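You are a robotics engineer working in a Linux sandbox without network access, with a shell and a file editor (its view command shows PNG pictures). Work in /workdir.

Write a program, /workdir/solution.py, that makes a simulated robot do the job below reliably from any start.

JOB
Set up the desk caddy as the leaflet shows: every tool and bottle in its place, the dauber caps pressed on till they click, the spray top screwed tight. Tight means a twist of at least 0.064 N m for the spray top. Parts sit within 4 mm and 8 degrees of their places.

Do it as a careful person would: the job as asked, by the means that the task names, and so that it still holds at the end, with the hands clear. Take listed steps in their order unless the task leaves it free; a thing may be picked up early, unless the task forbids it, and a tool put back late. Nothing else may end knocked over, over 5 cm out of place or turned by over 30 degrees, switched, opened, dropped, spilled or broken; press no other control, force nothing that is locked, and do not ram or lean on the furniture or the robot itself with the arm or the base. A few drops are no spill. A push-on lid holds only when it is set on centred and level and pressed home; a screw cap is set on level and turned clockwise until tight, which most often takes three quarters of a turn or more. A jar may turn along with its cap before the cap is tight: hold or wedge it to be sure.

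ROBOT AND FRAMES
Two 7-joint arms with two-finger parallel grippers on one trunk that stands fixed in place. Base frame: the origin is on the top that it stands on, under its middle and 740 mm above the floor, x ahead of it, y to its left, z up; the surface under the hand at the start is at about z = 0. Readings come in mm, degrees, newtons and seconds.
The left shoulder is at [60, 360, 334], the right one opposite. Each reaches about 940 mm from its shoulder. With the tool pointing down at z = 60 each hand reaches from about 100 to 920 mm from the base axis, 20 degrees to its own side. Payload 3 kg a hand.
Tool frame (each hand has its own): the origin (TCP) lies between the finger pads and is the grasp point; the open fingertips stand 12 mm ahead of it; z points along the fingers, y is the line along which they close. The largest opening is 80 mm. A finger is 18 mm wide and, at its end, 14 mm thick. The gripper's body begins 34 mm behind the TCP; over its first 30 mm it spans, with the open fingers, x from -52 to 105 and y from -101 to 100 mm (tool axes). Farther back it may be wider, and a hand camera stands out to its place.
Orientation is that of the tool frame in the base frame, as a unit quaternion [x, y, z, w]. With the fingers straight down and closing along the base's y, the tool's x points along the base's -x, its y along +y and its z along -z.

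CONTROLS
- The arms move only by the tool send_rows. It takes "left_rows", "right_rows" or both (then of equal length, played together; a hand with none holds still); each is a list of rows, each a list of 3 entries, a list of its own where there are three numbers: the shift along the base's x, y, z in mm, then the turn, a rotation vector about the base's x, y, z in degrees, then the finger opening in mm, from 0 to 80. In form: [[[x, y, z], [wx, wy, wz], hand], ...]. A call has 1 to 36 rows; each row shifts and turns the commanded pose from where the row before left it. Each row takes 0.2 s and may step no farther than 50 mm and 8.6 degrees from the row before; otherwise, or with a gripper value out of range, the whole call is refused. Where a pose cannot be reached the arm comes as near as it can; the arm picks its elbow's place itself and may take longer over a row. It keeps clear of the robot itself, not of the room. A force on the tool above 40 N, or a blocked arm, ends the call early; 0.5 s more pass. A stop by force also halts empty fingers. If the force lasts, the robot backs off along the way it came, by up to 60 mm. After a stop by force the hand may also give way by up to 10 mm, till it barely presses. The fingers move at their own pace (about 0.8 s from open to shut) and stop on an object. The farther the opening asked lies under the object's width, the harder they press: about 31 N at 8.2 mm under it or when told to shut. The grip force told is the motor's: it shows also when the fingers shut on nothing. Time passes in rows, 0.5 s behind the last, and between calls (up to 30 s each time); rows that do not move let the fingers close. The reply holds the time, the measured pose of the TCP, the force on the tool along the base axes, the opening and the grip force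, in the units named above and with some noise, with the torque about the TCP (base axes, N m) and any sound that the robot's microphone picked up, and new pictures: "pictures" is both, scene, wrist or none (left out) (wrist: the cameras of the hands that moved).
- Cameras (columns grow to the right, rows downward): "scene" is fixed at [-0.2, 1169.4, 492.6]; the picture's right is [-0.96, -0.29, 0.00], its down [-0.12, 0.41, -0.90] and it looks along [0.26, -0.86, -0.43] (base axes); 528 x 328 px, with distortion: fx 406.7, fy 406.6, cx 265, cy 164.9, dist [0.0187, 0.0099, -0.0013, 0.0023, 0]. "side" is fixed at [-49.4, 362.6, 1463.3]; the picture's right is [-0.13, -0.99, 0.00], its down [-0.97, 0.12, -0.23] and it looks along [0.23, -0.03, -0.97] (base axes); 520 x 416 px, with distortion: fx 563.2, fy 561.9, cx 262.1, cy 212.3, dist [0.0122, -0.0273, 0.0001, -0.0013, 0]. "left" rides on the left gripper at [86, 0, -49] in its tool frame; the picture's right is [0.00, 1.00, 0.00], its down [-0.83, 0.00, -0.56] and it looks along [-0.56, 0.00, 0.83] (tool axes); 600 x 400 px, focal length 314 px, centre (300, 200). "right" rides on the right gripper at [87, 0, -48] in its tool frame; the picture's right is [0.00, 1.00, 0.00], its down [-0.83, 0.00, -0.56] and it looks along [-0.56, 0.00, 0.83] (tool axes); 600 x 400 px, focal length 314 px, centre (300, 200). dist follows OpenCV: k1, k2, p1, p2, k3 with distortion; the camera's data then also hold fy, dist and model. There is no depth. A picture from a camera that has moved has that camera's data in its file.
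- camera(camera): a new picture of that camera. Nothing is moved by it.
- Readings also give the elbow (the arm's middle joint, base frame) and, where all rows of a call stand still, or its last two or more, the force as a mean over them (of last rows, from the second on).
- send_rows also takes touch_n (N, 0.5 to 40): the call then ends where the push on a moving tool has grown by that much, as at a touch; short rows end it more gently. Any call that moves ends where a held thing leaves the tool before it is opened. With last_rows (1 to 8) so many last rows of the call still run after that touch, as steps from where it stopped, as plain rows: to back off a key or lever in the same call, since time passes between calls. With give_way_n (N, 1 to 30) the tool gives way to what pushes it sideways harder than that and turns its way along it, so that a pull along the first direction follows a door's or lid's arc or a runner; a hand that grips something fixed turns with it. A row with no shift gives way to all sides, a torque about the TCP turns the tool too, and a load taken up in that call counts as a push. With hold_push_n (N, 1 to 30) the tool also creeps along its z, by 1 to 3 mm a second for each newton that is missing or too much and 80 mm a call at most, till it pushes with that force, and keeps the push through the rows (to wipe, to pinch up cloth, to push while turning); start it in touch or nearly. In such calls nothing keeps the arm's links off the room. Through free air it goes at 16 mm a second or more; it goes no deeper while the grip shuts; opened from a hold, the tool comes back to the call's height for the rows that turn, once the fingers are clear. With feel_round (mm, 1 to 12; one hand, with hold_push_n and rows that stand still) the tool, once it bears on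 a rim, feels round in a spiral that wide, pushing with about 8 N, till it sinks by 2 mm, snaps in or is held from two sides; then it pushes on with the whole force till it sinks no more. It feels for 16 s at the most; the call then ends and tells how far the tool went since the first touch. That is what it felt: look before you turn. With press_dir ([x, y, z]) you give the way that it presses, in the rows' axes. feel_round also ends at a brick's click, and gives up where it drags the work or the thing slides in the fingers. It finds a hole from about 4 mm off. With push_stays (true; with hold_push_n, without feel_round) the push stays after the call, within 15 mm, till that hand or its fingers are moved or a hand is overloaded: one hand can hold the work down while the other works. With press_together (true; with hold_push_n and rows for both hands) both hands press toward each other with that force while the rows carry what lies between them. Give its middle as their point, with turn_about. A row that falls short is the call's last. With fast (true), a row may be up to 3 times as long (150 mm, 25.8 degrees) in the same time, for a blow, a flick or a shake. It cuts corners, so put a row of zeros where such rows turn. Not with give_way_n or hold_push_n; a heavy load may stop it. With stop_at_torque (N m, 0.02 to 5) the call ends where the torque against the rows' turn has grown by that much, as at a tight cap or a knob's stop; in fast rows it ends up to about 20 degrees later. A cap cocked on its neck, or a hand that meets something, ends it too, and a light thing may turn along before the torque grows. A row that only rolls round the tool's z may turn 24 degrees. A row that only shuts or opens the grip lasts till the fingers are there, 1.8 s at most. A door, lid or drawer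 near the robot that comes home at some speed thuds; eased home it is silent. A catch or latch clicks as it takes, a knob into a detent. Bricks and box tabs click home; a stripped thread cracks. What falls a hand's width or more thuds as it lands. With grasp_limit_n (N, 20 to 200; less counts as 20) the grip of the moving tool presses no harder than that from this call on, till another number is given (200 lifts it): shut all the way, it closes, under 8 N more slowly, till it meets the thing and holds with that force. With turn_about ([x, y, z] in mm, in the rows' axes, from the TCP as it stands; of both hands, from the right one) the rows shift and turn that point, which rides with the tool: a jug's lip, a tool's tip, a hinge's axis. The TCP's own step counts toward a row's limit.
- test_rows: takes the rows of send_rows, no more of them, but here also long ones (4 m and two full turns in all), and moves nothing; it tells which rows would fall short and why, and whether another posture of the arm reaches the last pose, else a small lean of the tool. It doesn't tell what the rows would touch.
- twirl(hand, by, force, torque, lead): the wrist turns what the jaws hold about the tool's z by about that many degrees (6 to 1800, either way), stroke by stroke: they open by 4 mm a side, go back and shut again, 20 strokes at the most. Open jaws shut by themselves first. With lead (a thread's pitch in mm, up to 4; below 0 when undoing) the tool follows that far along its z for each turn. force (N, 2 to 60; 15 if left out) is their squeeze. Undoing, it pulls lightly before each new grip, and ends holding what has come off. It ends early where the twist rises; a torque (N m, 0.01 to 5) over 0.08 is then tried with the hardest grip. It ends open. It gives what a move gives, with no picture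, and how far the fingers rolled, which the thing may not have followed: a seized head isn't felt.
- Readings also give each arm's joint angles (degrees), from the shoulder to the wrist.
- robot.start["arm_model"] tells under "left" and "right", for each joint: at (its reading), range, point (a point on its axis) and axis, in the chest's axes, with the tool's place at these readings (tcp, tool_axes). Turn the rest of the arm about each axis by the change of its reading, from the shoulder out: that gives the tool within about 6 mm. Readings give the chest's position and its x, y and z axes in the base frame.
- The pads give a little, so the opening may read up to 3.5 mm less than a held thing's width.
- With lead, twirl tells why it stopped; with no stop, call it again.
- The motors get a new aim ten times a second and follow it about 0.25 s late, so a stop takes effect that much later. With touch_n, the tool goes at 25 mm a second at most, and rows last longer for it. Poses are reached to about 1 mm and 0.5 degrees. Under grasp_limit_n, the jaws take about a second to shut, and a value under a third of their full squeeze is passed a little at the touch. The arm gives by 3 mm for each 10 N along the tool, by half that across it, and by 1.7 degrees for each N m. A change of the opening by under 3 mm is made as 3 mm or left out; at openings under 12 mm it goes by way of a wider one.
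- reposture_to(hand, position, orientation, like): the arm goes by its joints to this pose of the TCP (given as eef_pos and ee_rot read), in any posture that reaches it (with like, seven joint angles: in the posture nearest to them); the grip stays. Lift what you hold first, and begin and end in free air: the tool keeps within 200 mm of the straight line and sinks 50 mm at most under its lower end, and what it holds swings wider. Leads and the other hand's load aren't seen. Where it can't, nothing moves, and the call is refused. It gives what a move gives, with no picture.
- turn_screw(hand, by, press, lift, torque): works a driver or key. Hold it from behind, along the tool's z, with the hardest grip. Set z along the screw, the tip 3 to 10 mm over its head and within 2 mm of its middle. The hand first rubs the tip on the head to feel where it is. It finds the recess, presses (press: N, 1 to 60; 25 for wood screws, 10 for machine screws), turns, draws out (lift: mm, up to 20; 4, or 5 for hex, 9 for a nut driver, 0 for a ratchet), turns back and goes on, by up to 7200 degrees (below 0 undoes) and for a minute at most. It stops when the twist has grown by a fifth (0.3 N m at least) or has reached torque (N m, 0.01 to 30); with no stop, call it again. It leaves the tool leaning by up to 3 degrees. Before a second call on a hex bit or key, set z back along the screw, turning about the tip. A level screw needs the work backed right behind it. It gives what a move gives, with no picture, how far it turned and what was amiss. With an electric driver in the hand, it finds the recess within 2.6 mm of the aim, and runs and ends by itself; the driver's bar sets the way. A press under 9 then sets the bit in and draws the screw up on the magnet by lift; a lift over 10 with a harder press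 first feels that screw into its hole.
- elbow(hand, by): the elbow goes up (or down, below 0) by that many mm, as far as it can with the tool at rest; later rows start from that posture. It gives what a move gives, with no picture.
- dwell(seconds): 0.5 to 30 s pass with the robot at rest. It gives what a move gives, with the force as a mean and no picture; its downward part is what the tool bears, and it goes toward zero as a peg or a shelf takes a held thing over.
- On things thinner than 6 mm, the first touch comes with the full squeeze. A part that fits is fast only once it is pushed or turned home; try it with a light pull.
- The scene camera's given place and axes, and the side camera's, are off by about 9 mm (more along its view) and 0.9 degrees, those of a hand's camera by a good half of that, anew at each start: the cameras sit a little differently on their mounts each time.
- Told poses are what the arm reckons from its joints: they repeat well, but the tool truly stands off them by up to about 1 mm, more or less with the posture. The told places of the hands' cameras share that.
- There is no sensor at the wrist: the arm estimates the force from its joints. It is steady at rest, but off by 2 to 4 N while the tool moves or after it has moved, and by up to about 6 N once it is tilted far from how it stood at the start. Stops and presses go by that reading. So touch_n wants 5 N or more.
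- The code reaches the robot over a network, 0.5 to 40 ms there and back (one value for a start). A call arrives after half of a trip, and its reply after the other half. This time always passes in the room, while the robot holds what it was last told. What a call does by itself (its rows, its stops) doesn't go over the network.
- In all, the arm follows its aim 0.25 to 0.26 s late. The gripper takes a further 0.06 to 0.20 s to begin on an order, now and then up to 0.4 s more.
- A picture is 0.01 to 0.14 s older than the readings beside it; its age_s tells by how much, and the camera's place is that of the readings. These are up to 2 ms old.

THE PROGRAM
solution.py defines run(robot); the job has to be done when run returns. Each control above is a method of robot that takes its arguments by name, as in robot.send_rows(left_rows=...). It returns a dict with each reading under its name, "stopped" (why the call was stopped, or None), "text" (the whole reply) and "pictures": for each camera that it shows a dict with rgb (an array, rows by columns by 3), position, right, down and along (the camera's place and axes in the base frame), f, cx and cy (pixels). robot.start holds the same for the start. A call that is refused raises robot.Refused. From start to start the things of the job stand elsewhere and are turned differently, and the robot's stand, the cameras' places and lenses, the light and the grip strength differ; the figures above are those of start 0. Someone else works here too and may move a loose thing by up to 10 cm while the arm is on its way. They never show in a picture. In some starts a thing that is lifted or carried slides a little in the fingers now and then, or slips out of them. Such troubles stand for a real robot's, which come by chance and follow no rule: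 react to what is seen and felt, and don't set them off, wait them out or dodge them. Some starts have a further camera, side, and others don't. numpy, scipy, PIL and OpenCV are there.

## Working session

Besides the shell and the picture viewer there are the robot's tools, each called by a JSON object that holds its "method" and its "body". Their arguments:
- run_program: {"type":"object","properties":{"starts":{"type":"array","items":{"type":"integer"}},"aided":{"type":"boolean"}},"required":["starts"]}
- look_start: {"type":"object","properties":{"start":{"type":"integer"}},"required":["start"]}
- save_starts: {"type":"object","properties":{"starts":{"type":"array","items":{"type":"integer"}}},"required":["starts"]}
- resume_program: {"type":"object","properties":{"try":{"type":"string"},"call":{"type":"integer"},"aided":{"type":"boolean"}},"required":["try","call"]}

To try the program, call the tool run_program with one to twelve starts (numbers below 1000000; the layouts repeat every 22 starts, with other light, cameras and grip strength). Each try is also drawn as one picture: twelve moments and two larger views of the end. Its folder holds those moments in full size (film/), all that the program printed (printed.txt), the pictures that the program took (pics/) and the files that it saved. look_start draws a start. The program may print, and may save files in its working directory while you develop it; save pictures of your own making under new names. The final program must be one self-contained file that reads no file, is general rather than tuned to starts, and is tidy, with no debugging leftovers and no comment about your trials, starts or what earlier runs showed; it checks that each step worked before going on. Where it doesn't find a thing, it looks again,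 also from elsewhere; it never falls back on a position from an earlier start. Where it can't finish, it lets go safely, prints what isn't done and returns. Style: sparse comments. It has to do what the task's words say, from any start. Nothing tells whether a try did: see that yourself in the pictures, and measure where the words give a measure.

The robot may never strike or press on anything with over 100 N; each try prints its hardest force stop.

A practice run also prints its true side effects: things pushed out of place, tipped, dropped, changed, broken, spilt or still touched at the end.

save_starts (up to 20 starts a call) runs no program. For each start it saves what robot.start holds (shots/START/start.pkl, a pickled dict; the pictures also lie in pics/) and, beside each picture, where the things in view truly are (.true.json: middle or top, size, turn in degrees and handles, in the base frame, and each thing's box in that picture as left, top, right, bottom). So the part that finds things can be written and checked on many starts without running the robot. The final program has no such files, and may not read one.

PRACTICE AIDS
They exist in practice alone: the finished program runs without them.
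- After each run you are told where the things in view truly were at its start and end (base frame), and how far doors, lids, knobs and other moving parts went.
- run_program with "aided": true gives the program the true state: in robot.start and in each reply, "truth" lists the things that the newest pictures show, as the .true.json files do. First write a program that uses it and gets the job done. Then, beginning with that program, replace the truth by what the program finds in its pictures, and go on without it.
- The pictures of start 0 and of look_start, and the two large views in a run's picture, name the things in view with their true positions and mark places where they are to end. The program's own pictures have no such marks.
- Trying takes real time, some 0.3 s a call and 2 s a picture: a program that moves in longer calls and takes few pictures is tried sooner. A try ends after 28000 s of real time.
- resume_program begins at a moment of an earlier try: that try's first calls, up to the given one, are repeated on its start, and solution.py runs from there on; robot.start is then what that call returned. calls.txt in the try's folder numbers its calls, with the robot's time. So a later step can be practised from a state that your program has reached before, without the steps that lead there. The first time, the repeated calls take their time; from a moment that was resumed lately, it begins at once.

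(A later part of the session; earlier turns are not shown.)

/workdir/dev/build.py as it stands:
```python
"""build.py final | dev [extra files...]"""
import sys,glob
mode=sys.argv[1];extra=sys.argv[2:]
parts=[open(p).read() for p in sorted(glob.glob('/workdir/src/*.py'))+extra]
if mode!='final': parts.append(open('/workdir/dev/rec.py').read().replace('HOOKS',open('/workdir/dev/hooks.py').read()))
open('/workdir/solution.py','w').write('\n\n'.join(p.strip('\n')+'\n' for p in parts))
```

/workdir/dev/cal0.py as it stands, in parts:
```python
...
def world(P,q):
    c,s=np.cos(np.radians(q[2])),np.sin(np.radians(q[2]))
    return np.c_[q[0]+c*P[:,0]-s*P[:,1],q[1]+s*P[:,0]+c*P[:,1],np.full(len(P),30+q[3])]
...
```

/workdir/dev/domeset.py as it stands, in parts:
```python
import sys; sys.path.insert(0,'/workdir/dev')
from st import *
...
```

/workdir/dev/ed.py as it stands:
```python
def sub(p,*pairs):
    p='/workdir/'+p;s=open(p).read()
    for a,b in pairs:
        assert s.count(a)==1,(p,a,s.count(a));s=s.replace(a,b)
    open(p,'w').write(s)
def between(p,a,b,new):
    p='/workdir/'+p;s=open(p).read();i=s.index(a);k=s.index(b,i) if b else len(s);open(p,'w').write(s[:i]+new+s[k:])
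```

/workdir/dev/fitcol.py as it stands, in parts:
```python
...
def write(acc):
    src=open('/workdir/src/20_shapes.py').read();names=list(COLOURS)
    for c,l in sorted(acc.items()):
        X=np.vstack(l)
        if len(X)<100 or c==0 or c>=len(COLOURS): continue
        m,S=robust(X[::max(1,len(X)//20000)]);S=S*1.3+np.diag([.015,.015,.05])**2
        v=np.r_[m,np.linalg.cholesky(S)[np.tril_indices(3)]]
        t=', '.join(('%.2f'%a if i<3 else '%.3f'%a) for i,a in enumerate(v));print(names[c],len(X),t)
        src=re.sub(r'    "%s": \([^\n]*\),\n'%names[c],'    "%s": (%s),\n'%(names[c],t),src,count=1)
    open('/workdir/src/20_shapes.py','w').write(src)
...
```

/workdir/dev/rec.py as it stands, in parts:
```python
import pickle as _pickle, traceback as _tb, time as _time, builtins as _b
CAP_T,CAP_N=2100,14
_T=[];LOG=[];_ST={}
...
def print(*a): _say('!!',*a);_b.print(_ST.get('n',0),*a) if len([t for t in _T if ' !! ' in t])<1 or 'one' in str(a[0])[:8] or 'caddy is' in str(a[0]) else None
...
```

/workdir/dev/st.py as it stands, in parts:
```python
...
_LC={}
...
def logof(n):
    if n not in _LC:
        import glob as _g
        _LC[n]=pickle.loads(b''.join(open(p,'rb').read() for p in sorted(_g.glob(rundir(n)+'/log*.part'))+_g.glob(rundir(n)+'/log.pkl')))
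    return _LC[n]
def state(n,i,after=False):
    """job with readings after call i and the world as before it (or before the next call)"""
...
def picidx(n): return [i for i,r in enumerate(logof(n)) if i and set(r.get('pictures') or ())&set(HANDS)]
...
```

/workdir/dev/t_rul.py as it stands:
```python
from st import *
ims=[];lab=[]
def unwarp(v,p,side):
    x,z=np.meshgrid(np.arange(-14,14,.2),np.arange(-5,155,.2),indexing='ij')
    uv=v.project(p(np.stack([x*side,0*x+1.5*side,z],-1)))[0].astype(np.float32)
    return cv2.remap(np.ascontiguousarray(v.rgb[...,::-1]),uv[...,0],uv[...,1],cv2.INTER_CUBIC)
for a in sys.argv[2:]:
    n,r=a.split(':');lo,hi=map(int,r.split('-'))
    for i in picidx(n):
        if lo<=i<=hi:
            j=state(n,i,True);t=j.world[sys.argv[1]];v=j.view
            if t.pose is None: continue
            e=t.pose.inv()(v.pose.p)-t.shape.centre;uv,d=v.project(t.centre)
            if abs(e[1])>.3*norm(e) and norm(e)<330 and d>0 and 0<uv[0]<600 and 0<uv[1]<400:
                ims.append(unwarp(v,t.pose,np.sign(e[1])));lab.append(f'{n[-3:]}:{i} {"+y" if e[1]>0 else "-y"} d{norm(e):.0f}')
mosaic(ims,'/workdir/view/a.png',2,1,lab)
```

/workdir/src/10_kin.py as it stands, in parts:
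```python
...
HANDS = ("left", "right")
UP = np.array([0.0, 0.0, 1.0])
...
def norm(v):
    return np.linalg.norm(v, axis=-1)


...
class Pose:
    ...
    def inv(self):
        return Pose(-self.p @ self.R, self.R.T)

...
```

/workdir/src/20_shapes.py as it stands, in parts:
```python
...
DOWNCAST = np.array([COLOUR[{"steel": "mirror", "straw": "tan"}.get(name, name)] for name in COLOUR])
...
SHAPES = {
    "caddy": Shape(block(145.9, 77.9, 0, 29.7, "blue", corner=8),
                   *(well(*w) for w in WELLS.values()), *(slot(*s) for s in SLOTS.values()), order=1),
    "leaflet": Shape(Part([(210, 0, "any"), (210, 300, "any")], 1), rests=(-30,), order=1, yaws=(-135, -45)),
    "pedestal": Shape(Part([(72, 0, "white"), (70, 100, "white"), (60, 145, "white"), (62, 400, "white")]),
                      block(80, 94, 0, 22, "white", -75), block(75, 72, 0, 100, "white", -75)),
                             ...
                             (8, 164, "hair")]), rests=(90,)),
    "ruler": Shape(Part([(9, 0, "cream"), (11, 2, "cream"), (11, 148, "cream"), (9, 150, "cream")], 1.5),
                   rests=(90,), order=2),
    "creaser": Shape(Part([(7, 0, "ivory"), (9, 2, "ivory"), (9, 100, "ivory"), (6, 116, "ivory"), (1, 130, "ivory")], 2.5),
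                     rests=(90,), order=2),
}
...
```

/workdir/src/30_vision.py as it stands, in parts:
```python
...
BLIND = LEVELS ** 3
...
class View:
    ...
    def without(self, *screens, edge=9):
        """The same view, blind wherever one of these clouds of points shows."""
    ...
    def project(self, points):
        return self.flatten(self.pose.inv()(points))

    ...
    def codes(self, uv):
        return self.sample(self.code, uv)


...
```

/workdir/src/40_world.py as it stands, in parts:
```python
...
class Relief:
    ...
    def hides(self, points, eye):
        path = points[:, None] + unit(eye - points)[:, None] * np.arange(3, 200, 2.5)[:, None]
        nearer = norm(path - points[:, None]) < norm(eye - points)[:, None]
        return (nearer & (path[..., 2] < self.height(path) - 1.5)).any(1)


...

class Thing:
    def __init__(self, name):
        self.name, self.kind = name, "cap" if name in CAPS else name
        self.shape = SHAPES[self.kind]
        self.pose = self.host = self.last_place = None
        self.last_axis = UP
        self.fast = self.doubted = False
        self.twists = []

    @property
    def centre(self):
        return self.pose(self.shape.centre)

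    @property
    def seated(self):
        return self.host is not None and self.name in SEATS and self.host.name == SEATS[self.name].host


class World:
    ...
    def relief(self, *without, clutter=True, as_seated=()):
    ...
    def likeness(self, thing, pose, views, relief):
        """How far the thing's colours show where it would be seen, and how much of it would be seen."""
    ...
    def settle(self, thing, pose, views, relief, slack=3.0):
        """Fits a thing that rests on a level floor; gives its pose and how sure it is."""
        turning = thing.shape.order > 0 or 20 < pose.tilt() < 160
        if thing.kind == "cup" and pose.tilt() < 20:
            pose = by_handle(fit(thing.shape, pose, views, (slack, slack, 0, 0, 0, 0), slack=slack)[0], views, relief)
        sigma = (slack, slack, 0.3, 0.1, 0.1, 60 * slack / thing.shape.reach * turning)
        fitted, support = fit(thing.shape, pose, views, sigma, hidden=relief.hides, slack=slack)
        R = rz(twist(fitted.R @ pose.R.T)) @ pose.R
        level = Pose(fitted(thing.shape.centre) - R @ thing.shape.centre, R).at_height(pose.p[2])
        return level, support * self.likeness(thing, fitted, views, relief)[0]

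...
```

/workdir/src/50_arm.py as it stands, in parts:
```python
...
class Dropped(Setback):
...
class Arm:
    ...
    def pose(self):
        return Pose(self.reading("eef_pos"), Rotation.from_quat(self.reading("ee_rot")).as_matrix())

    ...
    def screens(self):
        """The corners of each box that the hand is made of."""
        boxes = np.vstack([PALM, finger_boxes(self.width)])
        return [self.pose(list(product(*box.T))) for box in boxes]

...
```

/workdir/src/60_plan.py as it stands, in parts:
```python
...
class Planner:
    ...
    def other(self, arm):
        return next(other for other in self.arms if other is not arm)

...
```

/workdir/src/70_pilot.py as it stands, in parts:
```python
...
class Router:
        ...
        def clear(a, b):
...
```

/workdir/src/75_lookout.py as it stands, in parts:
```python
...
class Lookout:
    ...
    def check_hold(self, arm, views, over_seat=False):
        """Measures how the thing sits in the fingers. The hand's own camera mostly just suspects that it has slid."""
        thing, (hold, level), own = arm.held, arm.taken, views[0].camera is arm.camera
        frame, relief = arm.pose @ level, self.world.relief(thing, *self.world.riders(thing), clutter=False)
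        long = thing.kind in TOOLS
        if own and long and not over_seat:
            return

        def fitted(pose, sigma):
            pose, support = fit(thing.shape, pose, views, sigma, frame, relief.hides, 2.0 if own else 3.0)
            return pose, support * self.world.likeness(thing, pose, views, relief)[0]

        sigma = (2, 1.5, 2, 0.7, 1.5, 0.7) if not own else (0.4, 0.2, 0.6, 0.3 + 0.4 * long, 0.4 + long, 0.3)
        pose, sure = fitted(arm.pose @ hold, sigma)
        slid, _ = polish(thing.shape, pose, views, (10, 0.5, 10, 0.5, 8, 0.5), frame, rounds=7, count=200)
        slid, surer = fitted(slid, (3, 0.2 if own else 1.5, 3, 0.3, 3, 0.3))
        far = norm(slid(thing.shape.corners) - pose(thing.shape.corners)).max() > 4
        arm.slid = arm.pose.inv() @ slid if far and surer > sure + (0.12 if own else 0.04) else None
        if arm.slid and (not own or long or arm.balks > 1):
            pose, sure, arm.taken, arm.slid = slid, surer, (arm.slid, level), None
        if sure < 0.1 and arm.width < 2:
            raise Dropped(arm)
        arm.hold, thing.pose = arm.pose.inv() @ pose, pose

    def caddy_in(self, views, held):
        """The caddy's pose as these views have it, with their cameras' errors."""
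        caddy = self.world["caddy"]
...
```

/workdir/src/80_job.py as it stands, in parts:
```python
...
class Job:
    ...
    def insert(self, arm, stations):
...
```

```bash
cd /workdir && export OMP_NUM_THREADS=1 && cat > /tmp/e3.py <<'EOF'
import sys; sys.path.insert(0,'/workdir/dev')
from ed import *
sub('src/40_world.py',
('''class Thing:''','''def by_ticks(pose, views, relief, in_hand=False):
    """The ruler's pose, turned over or round if need be: its front has ticks, 3 mm apart, along one edge."""
    middle, wave = Pose(SHAPES["ruler"].centre), np.hanning(72) * np.exp(2j * np.pi * np.arange(72) / 12) / 18
    signs = 1, 1
    for view in views:
        face = np.sign(pose.inv()(view.pose.p)[1])
        x, z = np.meshgrid((-9, -8, -7, 7, 8, 9), np.arange(3, 147, 0.25), indexing="ij")
        points = pose(np.dstack([x, np.full(x.shape, 1.5 * face), z]))
        uv = view.project(points)[0].astype(np.float32)
        blue = cv2.remap(view.rgb, uv[..., 0], uv[..., 1], cv2.INTER_LINEAR)[..., 2].reshape(2, 3, 8, 72).mean(1) + 1
        sharp = np.minimum(norm(uv[2, 12::72] - uv[2, ::72]) / 4, norm(uv[3, ::72] - uv[2, ::72]) / 22)
        shown = (view.codes(uv) != BLIND).reshape(6, 8, 72).all((0, 2)) & ~relief.hides(points[2, 36::72], view.pose.p)
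        if (shown & (sharp > 0.45)).sum() < 2:
            continue
        ripple = np.median(abs((blue / blue.mean(2, keepdims=True) - 1) @ wave)[:, shown & (sharp > 0.45)], 1)
        if ripple.max() > max(0.025, 3 * ripple.min()):
            signs = np.sign(ripple[1] - ripple[0]), -face
            break
        if not in_hand and ripple.max() < 0.012 and (shown & (sharp > 1) & (blue.max((0, 2)) < 240)).sum() > 2:
            signs = face, face
    return pose @ middle @ Pose(R=np.diag([*signs, np.prod(signs)]).astype(float)) @ middle.inv()


class Thing:'''),
('''        return level, support * self.likeness(thing, fitted, views, relief)[0]''',
'''        if thing.kind == "ruler" and thing.last_place is not None:
            level = by_ticks(level, views, relief).at_height_of(level)
        return level, support * self.likeness(thing, fitted, views, relief)[0]'''.replace('.at_height_of(level)','')))
sub('src/75_lookout.py',
('''        if sure < 0.1 and arm.width < 2:
            raise Dropped(arm)
''','''        if sure < 0.1 and arm.width < 2:
            raise Dropped(arm)
        if thing.kind == "ruler" and thing.last_place is not None:
            turn = pose.inv() @ by_ticks(pose, views, relief, in_hand=True)
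            pose, arm.taken = pose @ turn, (arm.taken[0] @ turn, level)
'''))
sub('src/20_shapes.py',('''(9, 150, "cream")], 1.5),
                   rests=(90,), order=2),''','''(9, 150, "cream")], 1.5),
                   rests=(-90,), order=2),'''))
EOF
python /tmp/e3.py && cat src/50_arm.py
```

```text
# ---------------------------------------------------------------- arms

# Boxes in the tool's frame; a finger's y counts outward from its pad.
FINGER = np.array([((-9, 0, -4), (9, 14.5, 12)), ((-10, 0, -12), (10, 18, -4)), ((-10, 0, -20), (10, 22, -12)),
                   ((-11, 2, -34), (11, 27, -20))], float)
PALM = np.array([((-21, -102, -50), (21, 102, -34)), ((-26, -102, -75), (26, 102, -50)),
                 ((-32, -102, -105), (32, 102, -75)), ((-52, -18, -86), (-20, 18, -42)),
                 ((82, -16, -54), (99, 16, -46)), ((72, -16, -64), (106, 16, -54)), ((72, -16, -88), (111, 16, -64)),
                 ((20, -8, -100), (75, 8, -60))], float)
FINGER_OUTLINE = np.array([(side * x, y, z) for side in (-1, 1) for x, y, z in (
    (9, 0, 12), (9, 14, 12), (9, 0, -6), (11, 20, -6), (12, 4, -30), (15, 60, -34))], float)
ROUND = unit(np.array([way for way in product((-1.0, 0, 1), repeat=3) if any(way)]))
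EYE = Pose((86, 0, -49), ry(-34.2))

Station = namedtuple("Station", "cost tool posture strain")
Grip = namedtuple("Grip", "pose width opening cost play", defaults=[4.5])


class Setback(Exception):
    """A step that didn't go as planned."""


class Impasse(Setback):
    """A step that won't go better if it is tried again."""


class NoWay(Setback):
    """A move that the arm can't make."""


class Bump(Setback):
    """The hand or its load met something at this place."""

    def __init__(self, arm):
        super().__init__(f"the {arm.name} hand met something")
        self.place = arm.pose.p


class Dropped(Setback):
    def __init__(self, arm):
        super().__init__(f"it slipped out of the {arm.name} hand")
        self.arm = arm


def finger_boxes(opening):
    one = FINGER + (0, opening / 2, 0)
    return np.vstack([one, np.sort(one * (1, -1, 1), axis=1)])


def within(boxes, points, margin):
    points = points[..., None, :]
    return ((points > boxes[:, 0] - margin) & (points < boxes[:, 1] + margin)).all(-1).any(-1)


def box_cloud(boxes, step):
    clouds = []
    for low, high in boxes:
        axes = [np.linspace(a, b, int(np.ceil((b - a) / step)) + 1) for a, b in zip(low, high)]
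        grid = np.stack(np.meshgrid(*axes), -1).reshape(-1, 3)
        clouds.append(grid[((grid == low) | (grid == high)).any(1)])
    cloud = np.vstack(clouds)
    return cloud[~within(boxes, cloud, -0.5)].astype(np.float32)


@cache
def finger_cloud(opening):
    return box_cloud(finger_boxes(opening), 9)


PALM_CLOUD = box_cloud(PALM, 14)


def grip_at(shape, pose, width, cost):
    """A grip whose opening also lets the fingers rise past a round thing's head."""
    body = shape.parts[0]
    head = 0 if shape.order else 2 * body.half[body.z > pose.p[2]].max(initial=0)
    return Grip(pose, width, min(80, 2 * round(max(width + 10, head + 5, 16) / 2)), cost)


def backed(tool, by):
    return tool.shifted(-by * tool.R[:, 2])


class Arm:
    def __init__(self, name, robot, readings):
        self.name, self.robot, self.readings = name, robot, readings
        self.chain = Chain(robot.start["arm_model"][name], np.array(robot.start["chest position"]))
        self.camera, self.opening = Camera(), 80.0
        self.held = self.hold = self.taken = self.slid = None
        self.heard, self.trail, self.refused, self.balks = "", [], [], 0
        self.side = np.sign(self.chain.shoulder[1])
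        self.berth, self.far_berth = (self.station_towards(bearing * self.side) for bearing in (70, 150))

    def station_towards(self, bearing):
        tool = Pose(self.chain.shoulder * (1, 1, 0) + rz(bearing) @ (420, 0, 380), tool_axes(bearing))
        return Station(0.0, tool, self.chain.postures(tool.p[None], tool.R[None])[0][0, 0], 0.0)

    def reading(self, name):
        return np.array(self.readings[f"{self.name}_{name}"], float)

    @property
    def pose(self):
        return Pose(self.reading("eef_pos"), Rotation.from_quat(self.reading("ee_rot")).as_matrix())

    @property
    def posture(self):
        return self.reading("joint angles")

    @property
    def width(self):
        return float(self.reading("width"))

    def at(self, station):
        return norm(self.pose.p - station.tool.p) < 30

    @property
    def parked(self):
        return self.at(self.berth) or self.at(self.far_berth)

    def load(self):
        """Points over what it holds, and over where that may have slid to, in the tool's frame."""
        holds = (self.hold, self.slid or self.hold) if self.held else ()
        return np.vstack([np.zeros((0, 3)), *(hold(self.held.shape.points[::25]) for hold in holds)])

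    def cloud(self, opening=None):
        """Points over the hand and its load, with the fingers as they are and at this opening."""
        widths = {round(self.width), round(self.width if opening is None else opening)}
        return np.vstack([PALM_CLOUD, *map(finger_cloud, widths), self.load()]).astype(np.float32)

    def screens(self):
        """The corners of each box that the hand is made of."""
        boxes = np.vstack([PALM, finger_boxes(self.width)])
        return [self.pose(list(product(*box.T))) for box in boxes]

    def link_screens(self):
        """Points round each ball of the arm's links."""
        balls = self.chain.balls(self.posture[None])[0]
        return [ball + 0.85 * radius * ROUND for ball, radius in zip(balls, LINK_BALLS[:, 4])]

    def sees(self, point):
        x, y, z = (self.pose @ EYE).inv()(point)
        return abs(x) < 0.55 * z and abs(y) < 0.85 * z

    def call(self, control, **arguments):
        reply = getattr(self.robot, control)(**arguments)
        self.readings.update(reply)
        self.heard += str(reply.get("heard", ""))
        if self.held:
            self.held.pose = self.pose @ self.hold
        return reply

    def rows(self, start, pose, mm, degrees=8.0):
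        n = steps_between(start, pose, mm, degrees)
        return [[((pose.p - start.p) / n).tolist(), (rotvec(pose.R @ start.R.T) / n).tolist(), self.opening]] * n

    def still(self, count):
        return [[[0, 0, 0], [0, 0, 0], self.opening]] * count

    def send(self, rows, pictures=None, **options):
        for first in range(0, len(rows), 36):
            wanted = {"pictures": pictures} if pictures and first + 36 >= len(rows) else {}
            reply = self.call("send_rows", **{f"{self.name}_rows": rows[first:first + 36]}, **wanted, **options)
            if reply["stopped"]:
                break
        self.mind_load(reply)
        return reply

    def mind_load(self, reply):
        if self.held and "left the tool" in (reply["stopped"] or ""):
            raise Dropped(self)

    def can_glide(self, *path):
        rows = [row for a, b in zip([self.pose, *path], path) for row in self.rows(a, b, 900, 90)]
        return "fall short" not in self.robot.test_rows(**{f"{self.name}_rows": rows})["text"]

    def glide(self, *path, mm=40.0, opening=None, look=False):
        """Moves through free air, with a new opening after the first leg; gives the camera's view there if asked."""
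        rows = []
        for a, b in zip([self.pose, *path], path):
            rows += self.rows(a, b, mm)
            self.trail.append((a, None))
            self.opening = self.opening if opening is None else opening
        reply = self.send(rows + self.still(2 * look), "wrist" if look else None)
        if reply["stopped"]:
            raise Bump(self)
        if path and norm(self.pose.p - path[-1].p) > 8:
            raise NoWay(f"the {self.name} hand falls short")
        return self.view(reply) if look else None

    def retrace(self):
        """Goes back along its trail."""
        for by_rows, stops in groupby(self.trail[::-1], lambda stop: stop[1] is None):
            if by_rows:
                self.glide(*(tool for tool, _ in stops))
            elif not all(self.swing(*stop, piecemeal=True) for stop in stops):
                raise NoWay(f"the {self.name} hand can't go back")

    def look(self):
        return self.glide(look=True)

    def view(self, reply):
        fingers = [self.pose((FINGER_OUTLINE + (0, self.width / 2, 0)) * (1, side, 1)) for side in (-1, 1)]
        view = View(reply["pictures"][self.name], self.camera, fingers)
        view.tool = self.pose
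        return view

    def feel(self, *legs, force=8.0):
        """Goes to each (pose, mm a row) till it touches something; tells whether it did."""
        starts = [self.pose, *(pose for pose, _ in legs)]
        rows = [row for start, (pose, mm) in zip(starts, legs) for row in self.rows(start, pose, mm, 2)]
        return bool(self.send(rows + self.still(1), touch_n=force)["stopped"])

    @property
    def push(self):
        return self.reading("contact_force")[2]

    def bear(self, force, turn=0.0, **options):
        """Turns about the vertical, and sinks or rises by what brings its push nearer to this force."""
        sink = np.clip(0.08 * (force - self.push), -2, 1.5)
        if self.send([[[0, 0, -sink / 2], [0, 0, turn / 2], self.opening]] * 2, **options)["stopped"]:
            raise Bump(self)

    def set_fingers(self, opening):
        self.opening = float(np.clip(opening, 0, 80))
        self.send(self.still(1))

    def grasp(self, thing, hold, grip):
        """Shuts the fingers on a thing that should be at this pose in the tool's frame."""
        self.set_fingers(0)
        if abs(self.width + 0.5 - grip.width) > grip.play:
            raise Setback(f"the {self.name} hand shut to {self.width:.0f} mm, not {grip.width:.0f}")
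        level = rz(heading(self.pose.R[:, 1]) - 90)
        self.held, self.hold, self.taken = thing, hold, (hold, Pose(R=self.pose.R.T @ level))
        self.heard, self.slid, self.balks, thing.host = "", None, 0, None

    def grip(self):
        return grip_at(self.held.shape, self.hold.inv(), self.width + 0.5, 0.0)

    def ease(self):
        """Takes the push off the tool."""
        for _ in range(3):
            if self.push > 5:
                self.send([[[0, 0, 0.22 * (self.push - 2)], [0, 0, 0], self.opening]] * 2)

    def let_go(self, opening):
        self.held = None
        self.set_fingers(opening)

    def reposture(self, tool, posture):
        """The reply, or None if the robot finds no way."""
        with suppress(self.robot.Refused):
            return self.call("reposture_to", hand=self.name, position=tool.p.tolist(), like=posture.tolist(),
                             orientation=Rotation.from_matrix(tool.R).as_quat().tolist())

    def swing(self, tool, posture, piecemeal=False):
        """Goes by the joints, or in pieces if the robot won't do it in one; tells whether it got there."""
        start = self.pose, self.posture
        reply = self.reposture(tool, posture)
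        if not reply:
            return piecemeal and self.swing_in_pieces(tool, posture)
        self.trail.append(start)
        self.mind_load(reply)
        if reply["stopped"]:
            bump = Bump(self)
            self.reposture(*start)
            raise bump
        return True

    def swing_in_pieces(self, tool, posture):
        q = np.linspace(self.posture, posture, 2 + int(apart(self.posture, posture) // 150))[1:]
        for stop, way in zip([*map(Pose, *self.chain.tool(q))][:-1] + [tool], q):
            if not self.swing(stop, way):
                if not self.can_glide(stop):
                    self.refused.append(way)
                    return False
                self.glide(stop)
        return True
```

```bash
cd /workdir && export OMP_NUM_THREADS=1 && python - <<'EOF'
import sys; sys.path.insert(0,'/workdir/dev')
from ed import *
sub('src/20_shapes.py',('''(1, 130, "ivory")], 2.5),
                     rests=(90,), order=2),''','''(1, 130, "ivory")], 2.5),
                     rests=(-90,), order=2),'''))
EOF
cd dev; python t_rul.py creaser 043_start386:640-760 ; cat > t_rul3.py <<'EOF'
from st import *
import st
cnt={}
for d in sorted(glob.glob('/workdir/runs/043_*')):
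    n=os.path.basename(d);L=logof(n)
    for i in picidx(n):
        w=L[min(i+1,len(L)-1)]['world']['things']['ruler'][0]
        if i<52 or w is None: continue
        pic=[p for h,p in L[i]['pictures'].items() if h in HANDS][0]
        if norm(Pose(*w)(UP*75)-pic['position'])>330 and w: continue
        j=state(n,i,True);t=j.world['ruler'];v=j.view
        if t.pose is None: continue
        v=v.without(*j.planner.other(j.arm).screens(),edge=3);held=any(a.held is t for a in j.arms)
        rel=j.world.relief(t,*[a.held for a in j.arms],clutter=False);res=''
        for s in ((1,1,1),(1,-1,-1),(-1,1,-1),(-1,-1,1)):
            m=Pose(t.shape.centre);F=m@Pose(R=np.diag(s)*1.)@m.inv()
            q=by_ticks(t.pose@F,[v],rel,held or t.seated)
            res+='%d'%(norm(q.R.ravel()-t.pose.R.ravel())<.1)
        if not(n[-3:]=='385' and i>724): 
            cnt[res]=cnt.get(res,0)+1
            if res[0]=='0': print('WRONG',n,i,held)
        else: print(i,np.diag(t.pose.R.T@by_ticks(t.pose,[v],rel,held).R).round(),end=' ')
    st._LC.clear()
print(cnt)
EOF
python t_rul3.py
```

```text
WRONG 043_start382 777 False
764 [1. 1. 1.] 774 [ 1. -1. -1.] 778 [1. 1. 1.] 784 [1. 1. 1.] 785 [1. 1. 1.] 788 [1. 1. 1.] 808 [1. 1. 1.] 825 [1. 1. 1.] 828 [1. 1. 1.] 831 [1. 1. 1.] 835 [1. 1. 1.] {'1000': 334, '1111': 110, '0000': 1, '1011': 1}
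```

View /workdir/view/a.png

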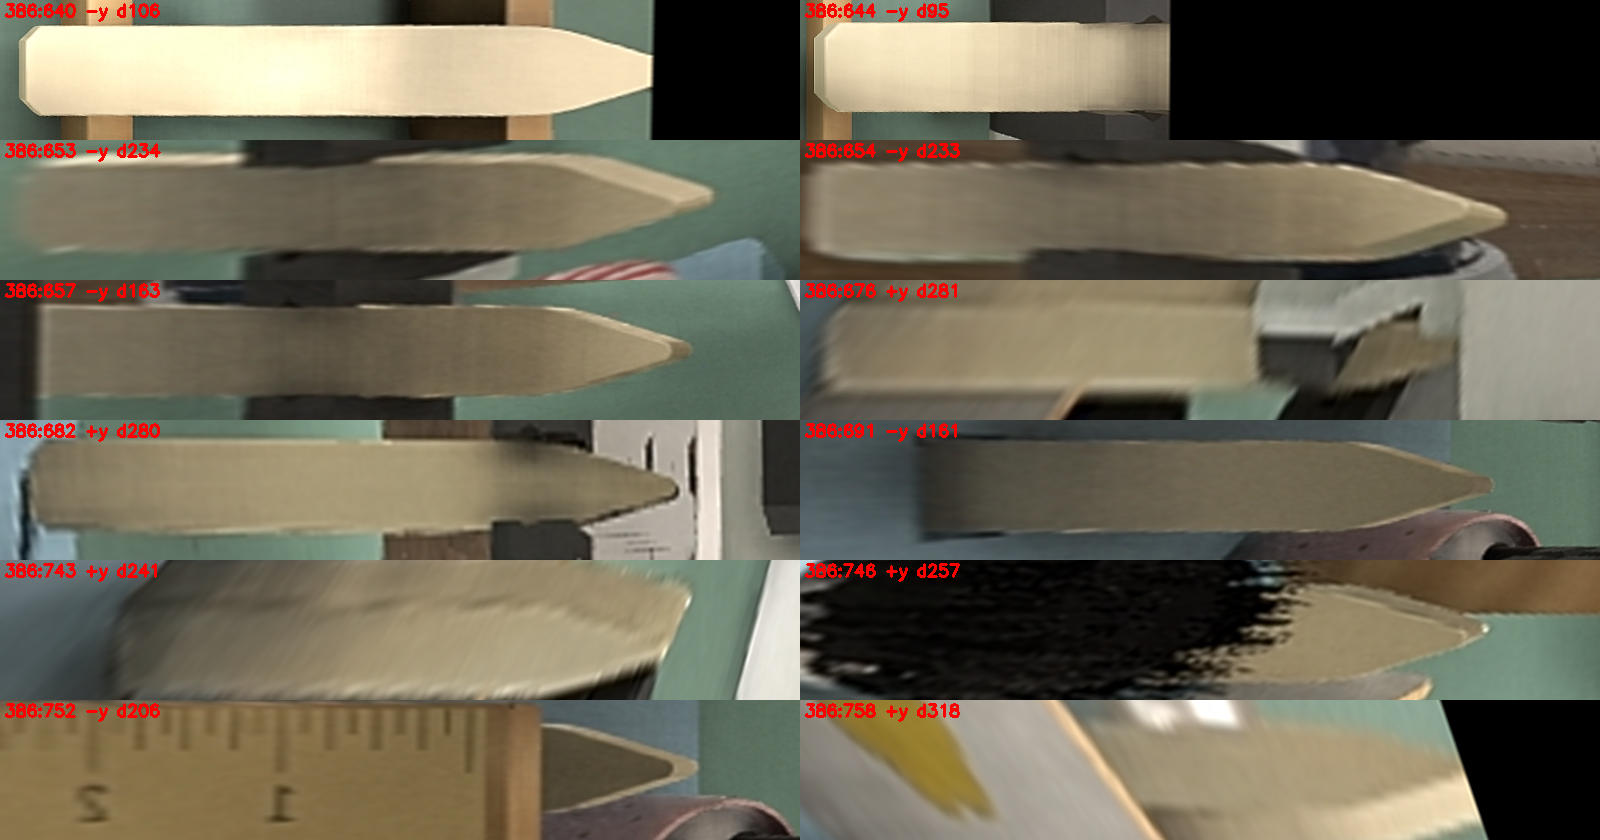

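```bash
cd /workdir && sed -i 's/CAP_T,CAP_N=2100,14/CAP_T,CAP_N=2500,14/' dev/rec.py
python dev/build.py dev && python -c "import solution" && df -h /workdir | tail -1 && du -sh runs && cat dev/sb.py
```

```text
/dev/vda        252G  3.9G   78G   5% /
2.1G	runs
"""sb.py prefix : setbacks of each try, each with the step before it"""
import sys,glob,re
for run in sorted(glob.glob('/workdir/runs/'+sys.argv[1]+'*')):
    out=[];step='';n=0;last=None
    for l in open(run+'/trace.txt'):
        m=re.match(r'(\d+) t(\d+) (.*)',l)
        if not m:
            if 'Error' in l and 'dev cap' not in l: out.append(l.strip()[:100])
            continue
        t=re.sub(r'\s+',' ',m[3]);last=m
        if m[3].startswith('!!'):
            key=t[3:70]
            if out and out[-1].endswith(key) or (out and out[-1].rstrip('+').endswith(key)): out[-1]+='+'
            else: out.append(f'{m[1]} {key}')
        elif 'odd' in t and 'snap' not in t: out.append(f'{m[1]} {t[:90]}')
        elif re.match('shove|set_aside|abandon',m[3]): out.append(f'{m[1]} {t[:40]}')
    from collections import Counter
    key=lambda o:re.sub(r'\[.*','',o.split(' ',1)[-1]).rstrip('+');C=Counter(map(key,out));S=set();out=[o+(f' (x{C[key(o)]})' if C[key(o)]>1 else '') for o in out if not(key(o) in S or S.add(key(o)))]
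    print(run[-3:],f'L{int(run.split("start")[1])%22} t{last[2]}:',' | '.join(out))
```

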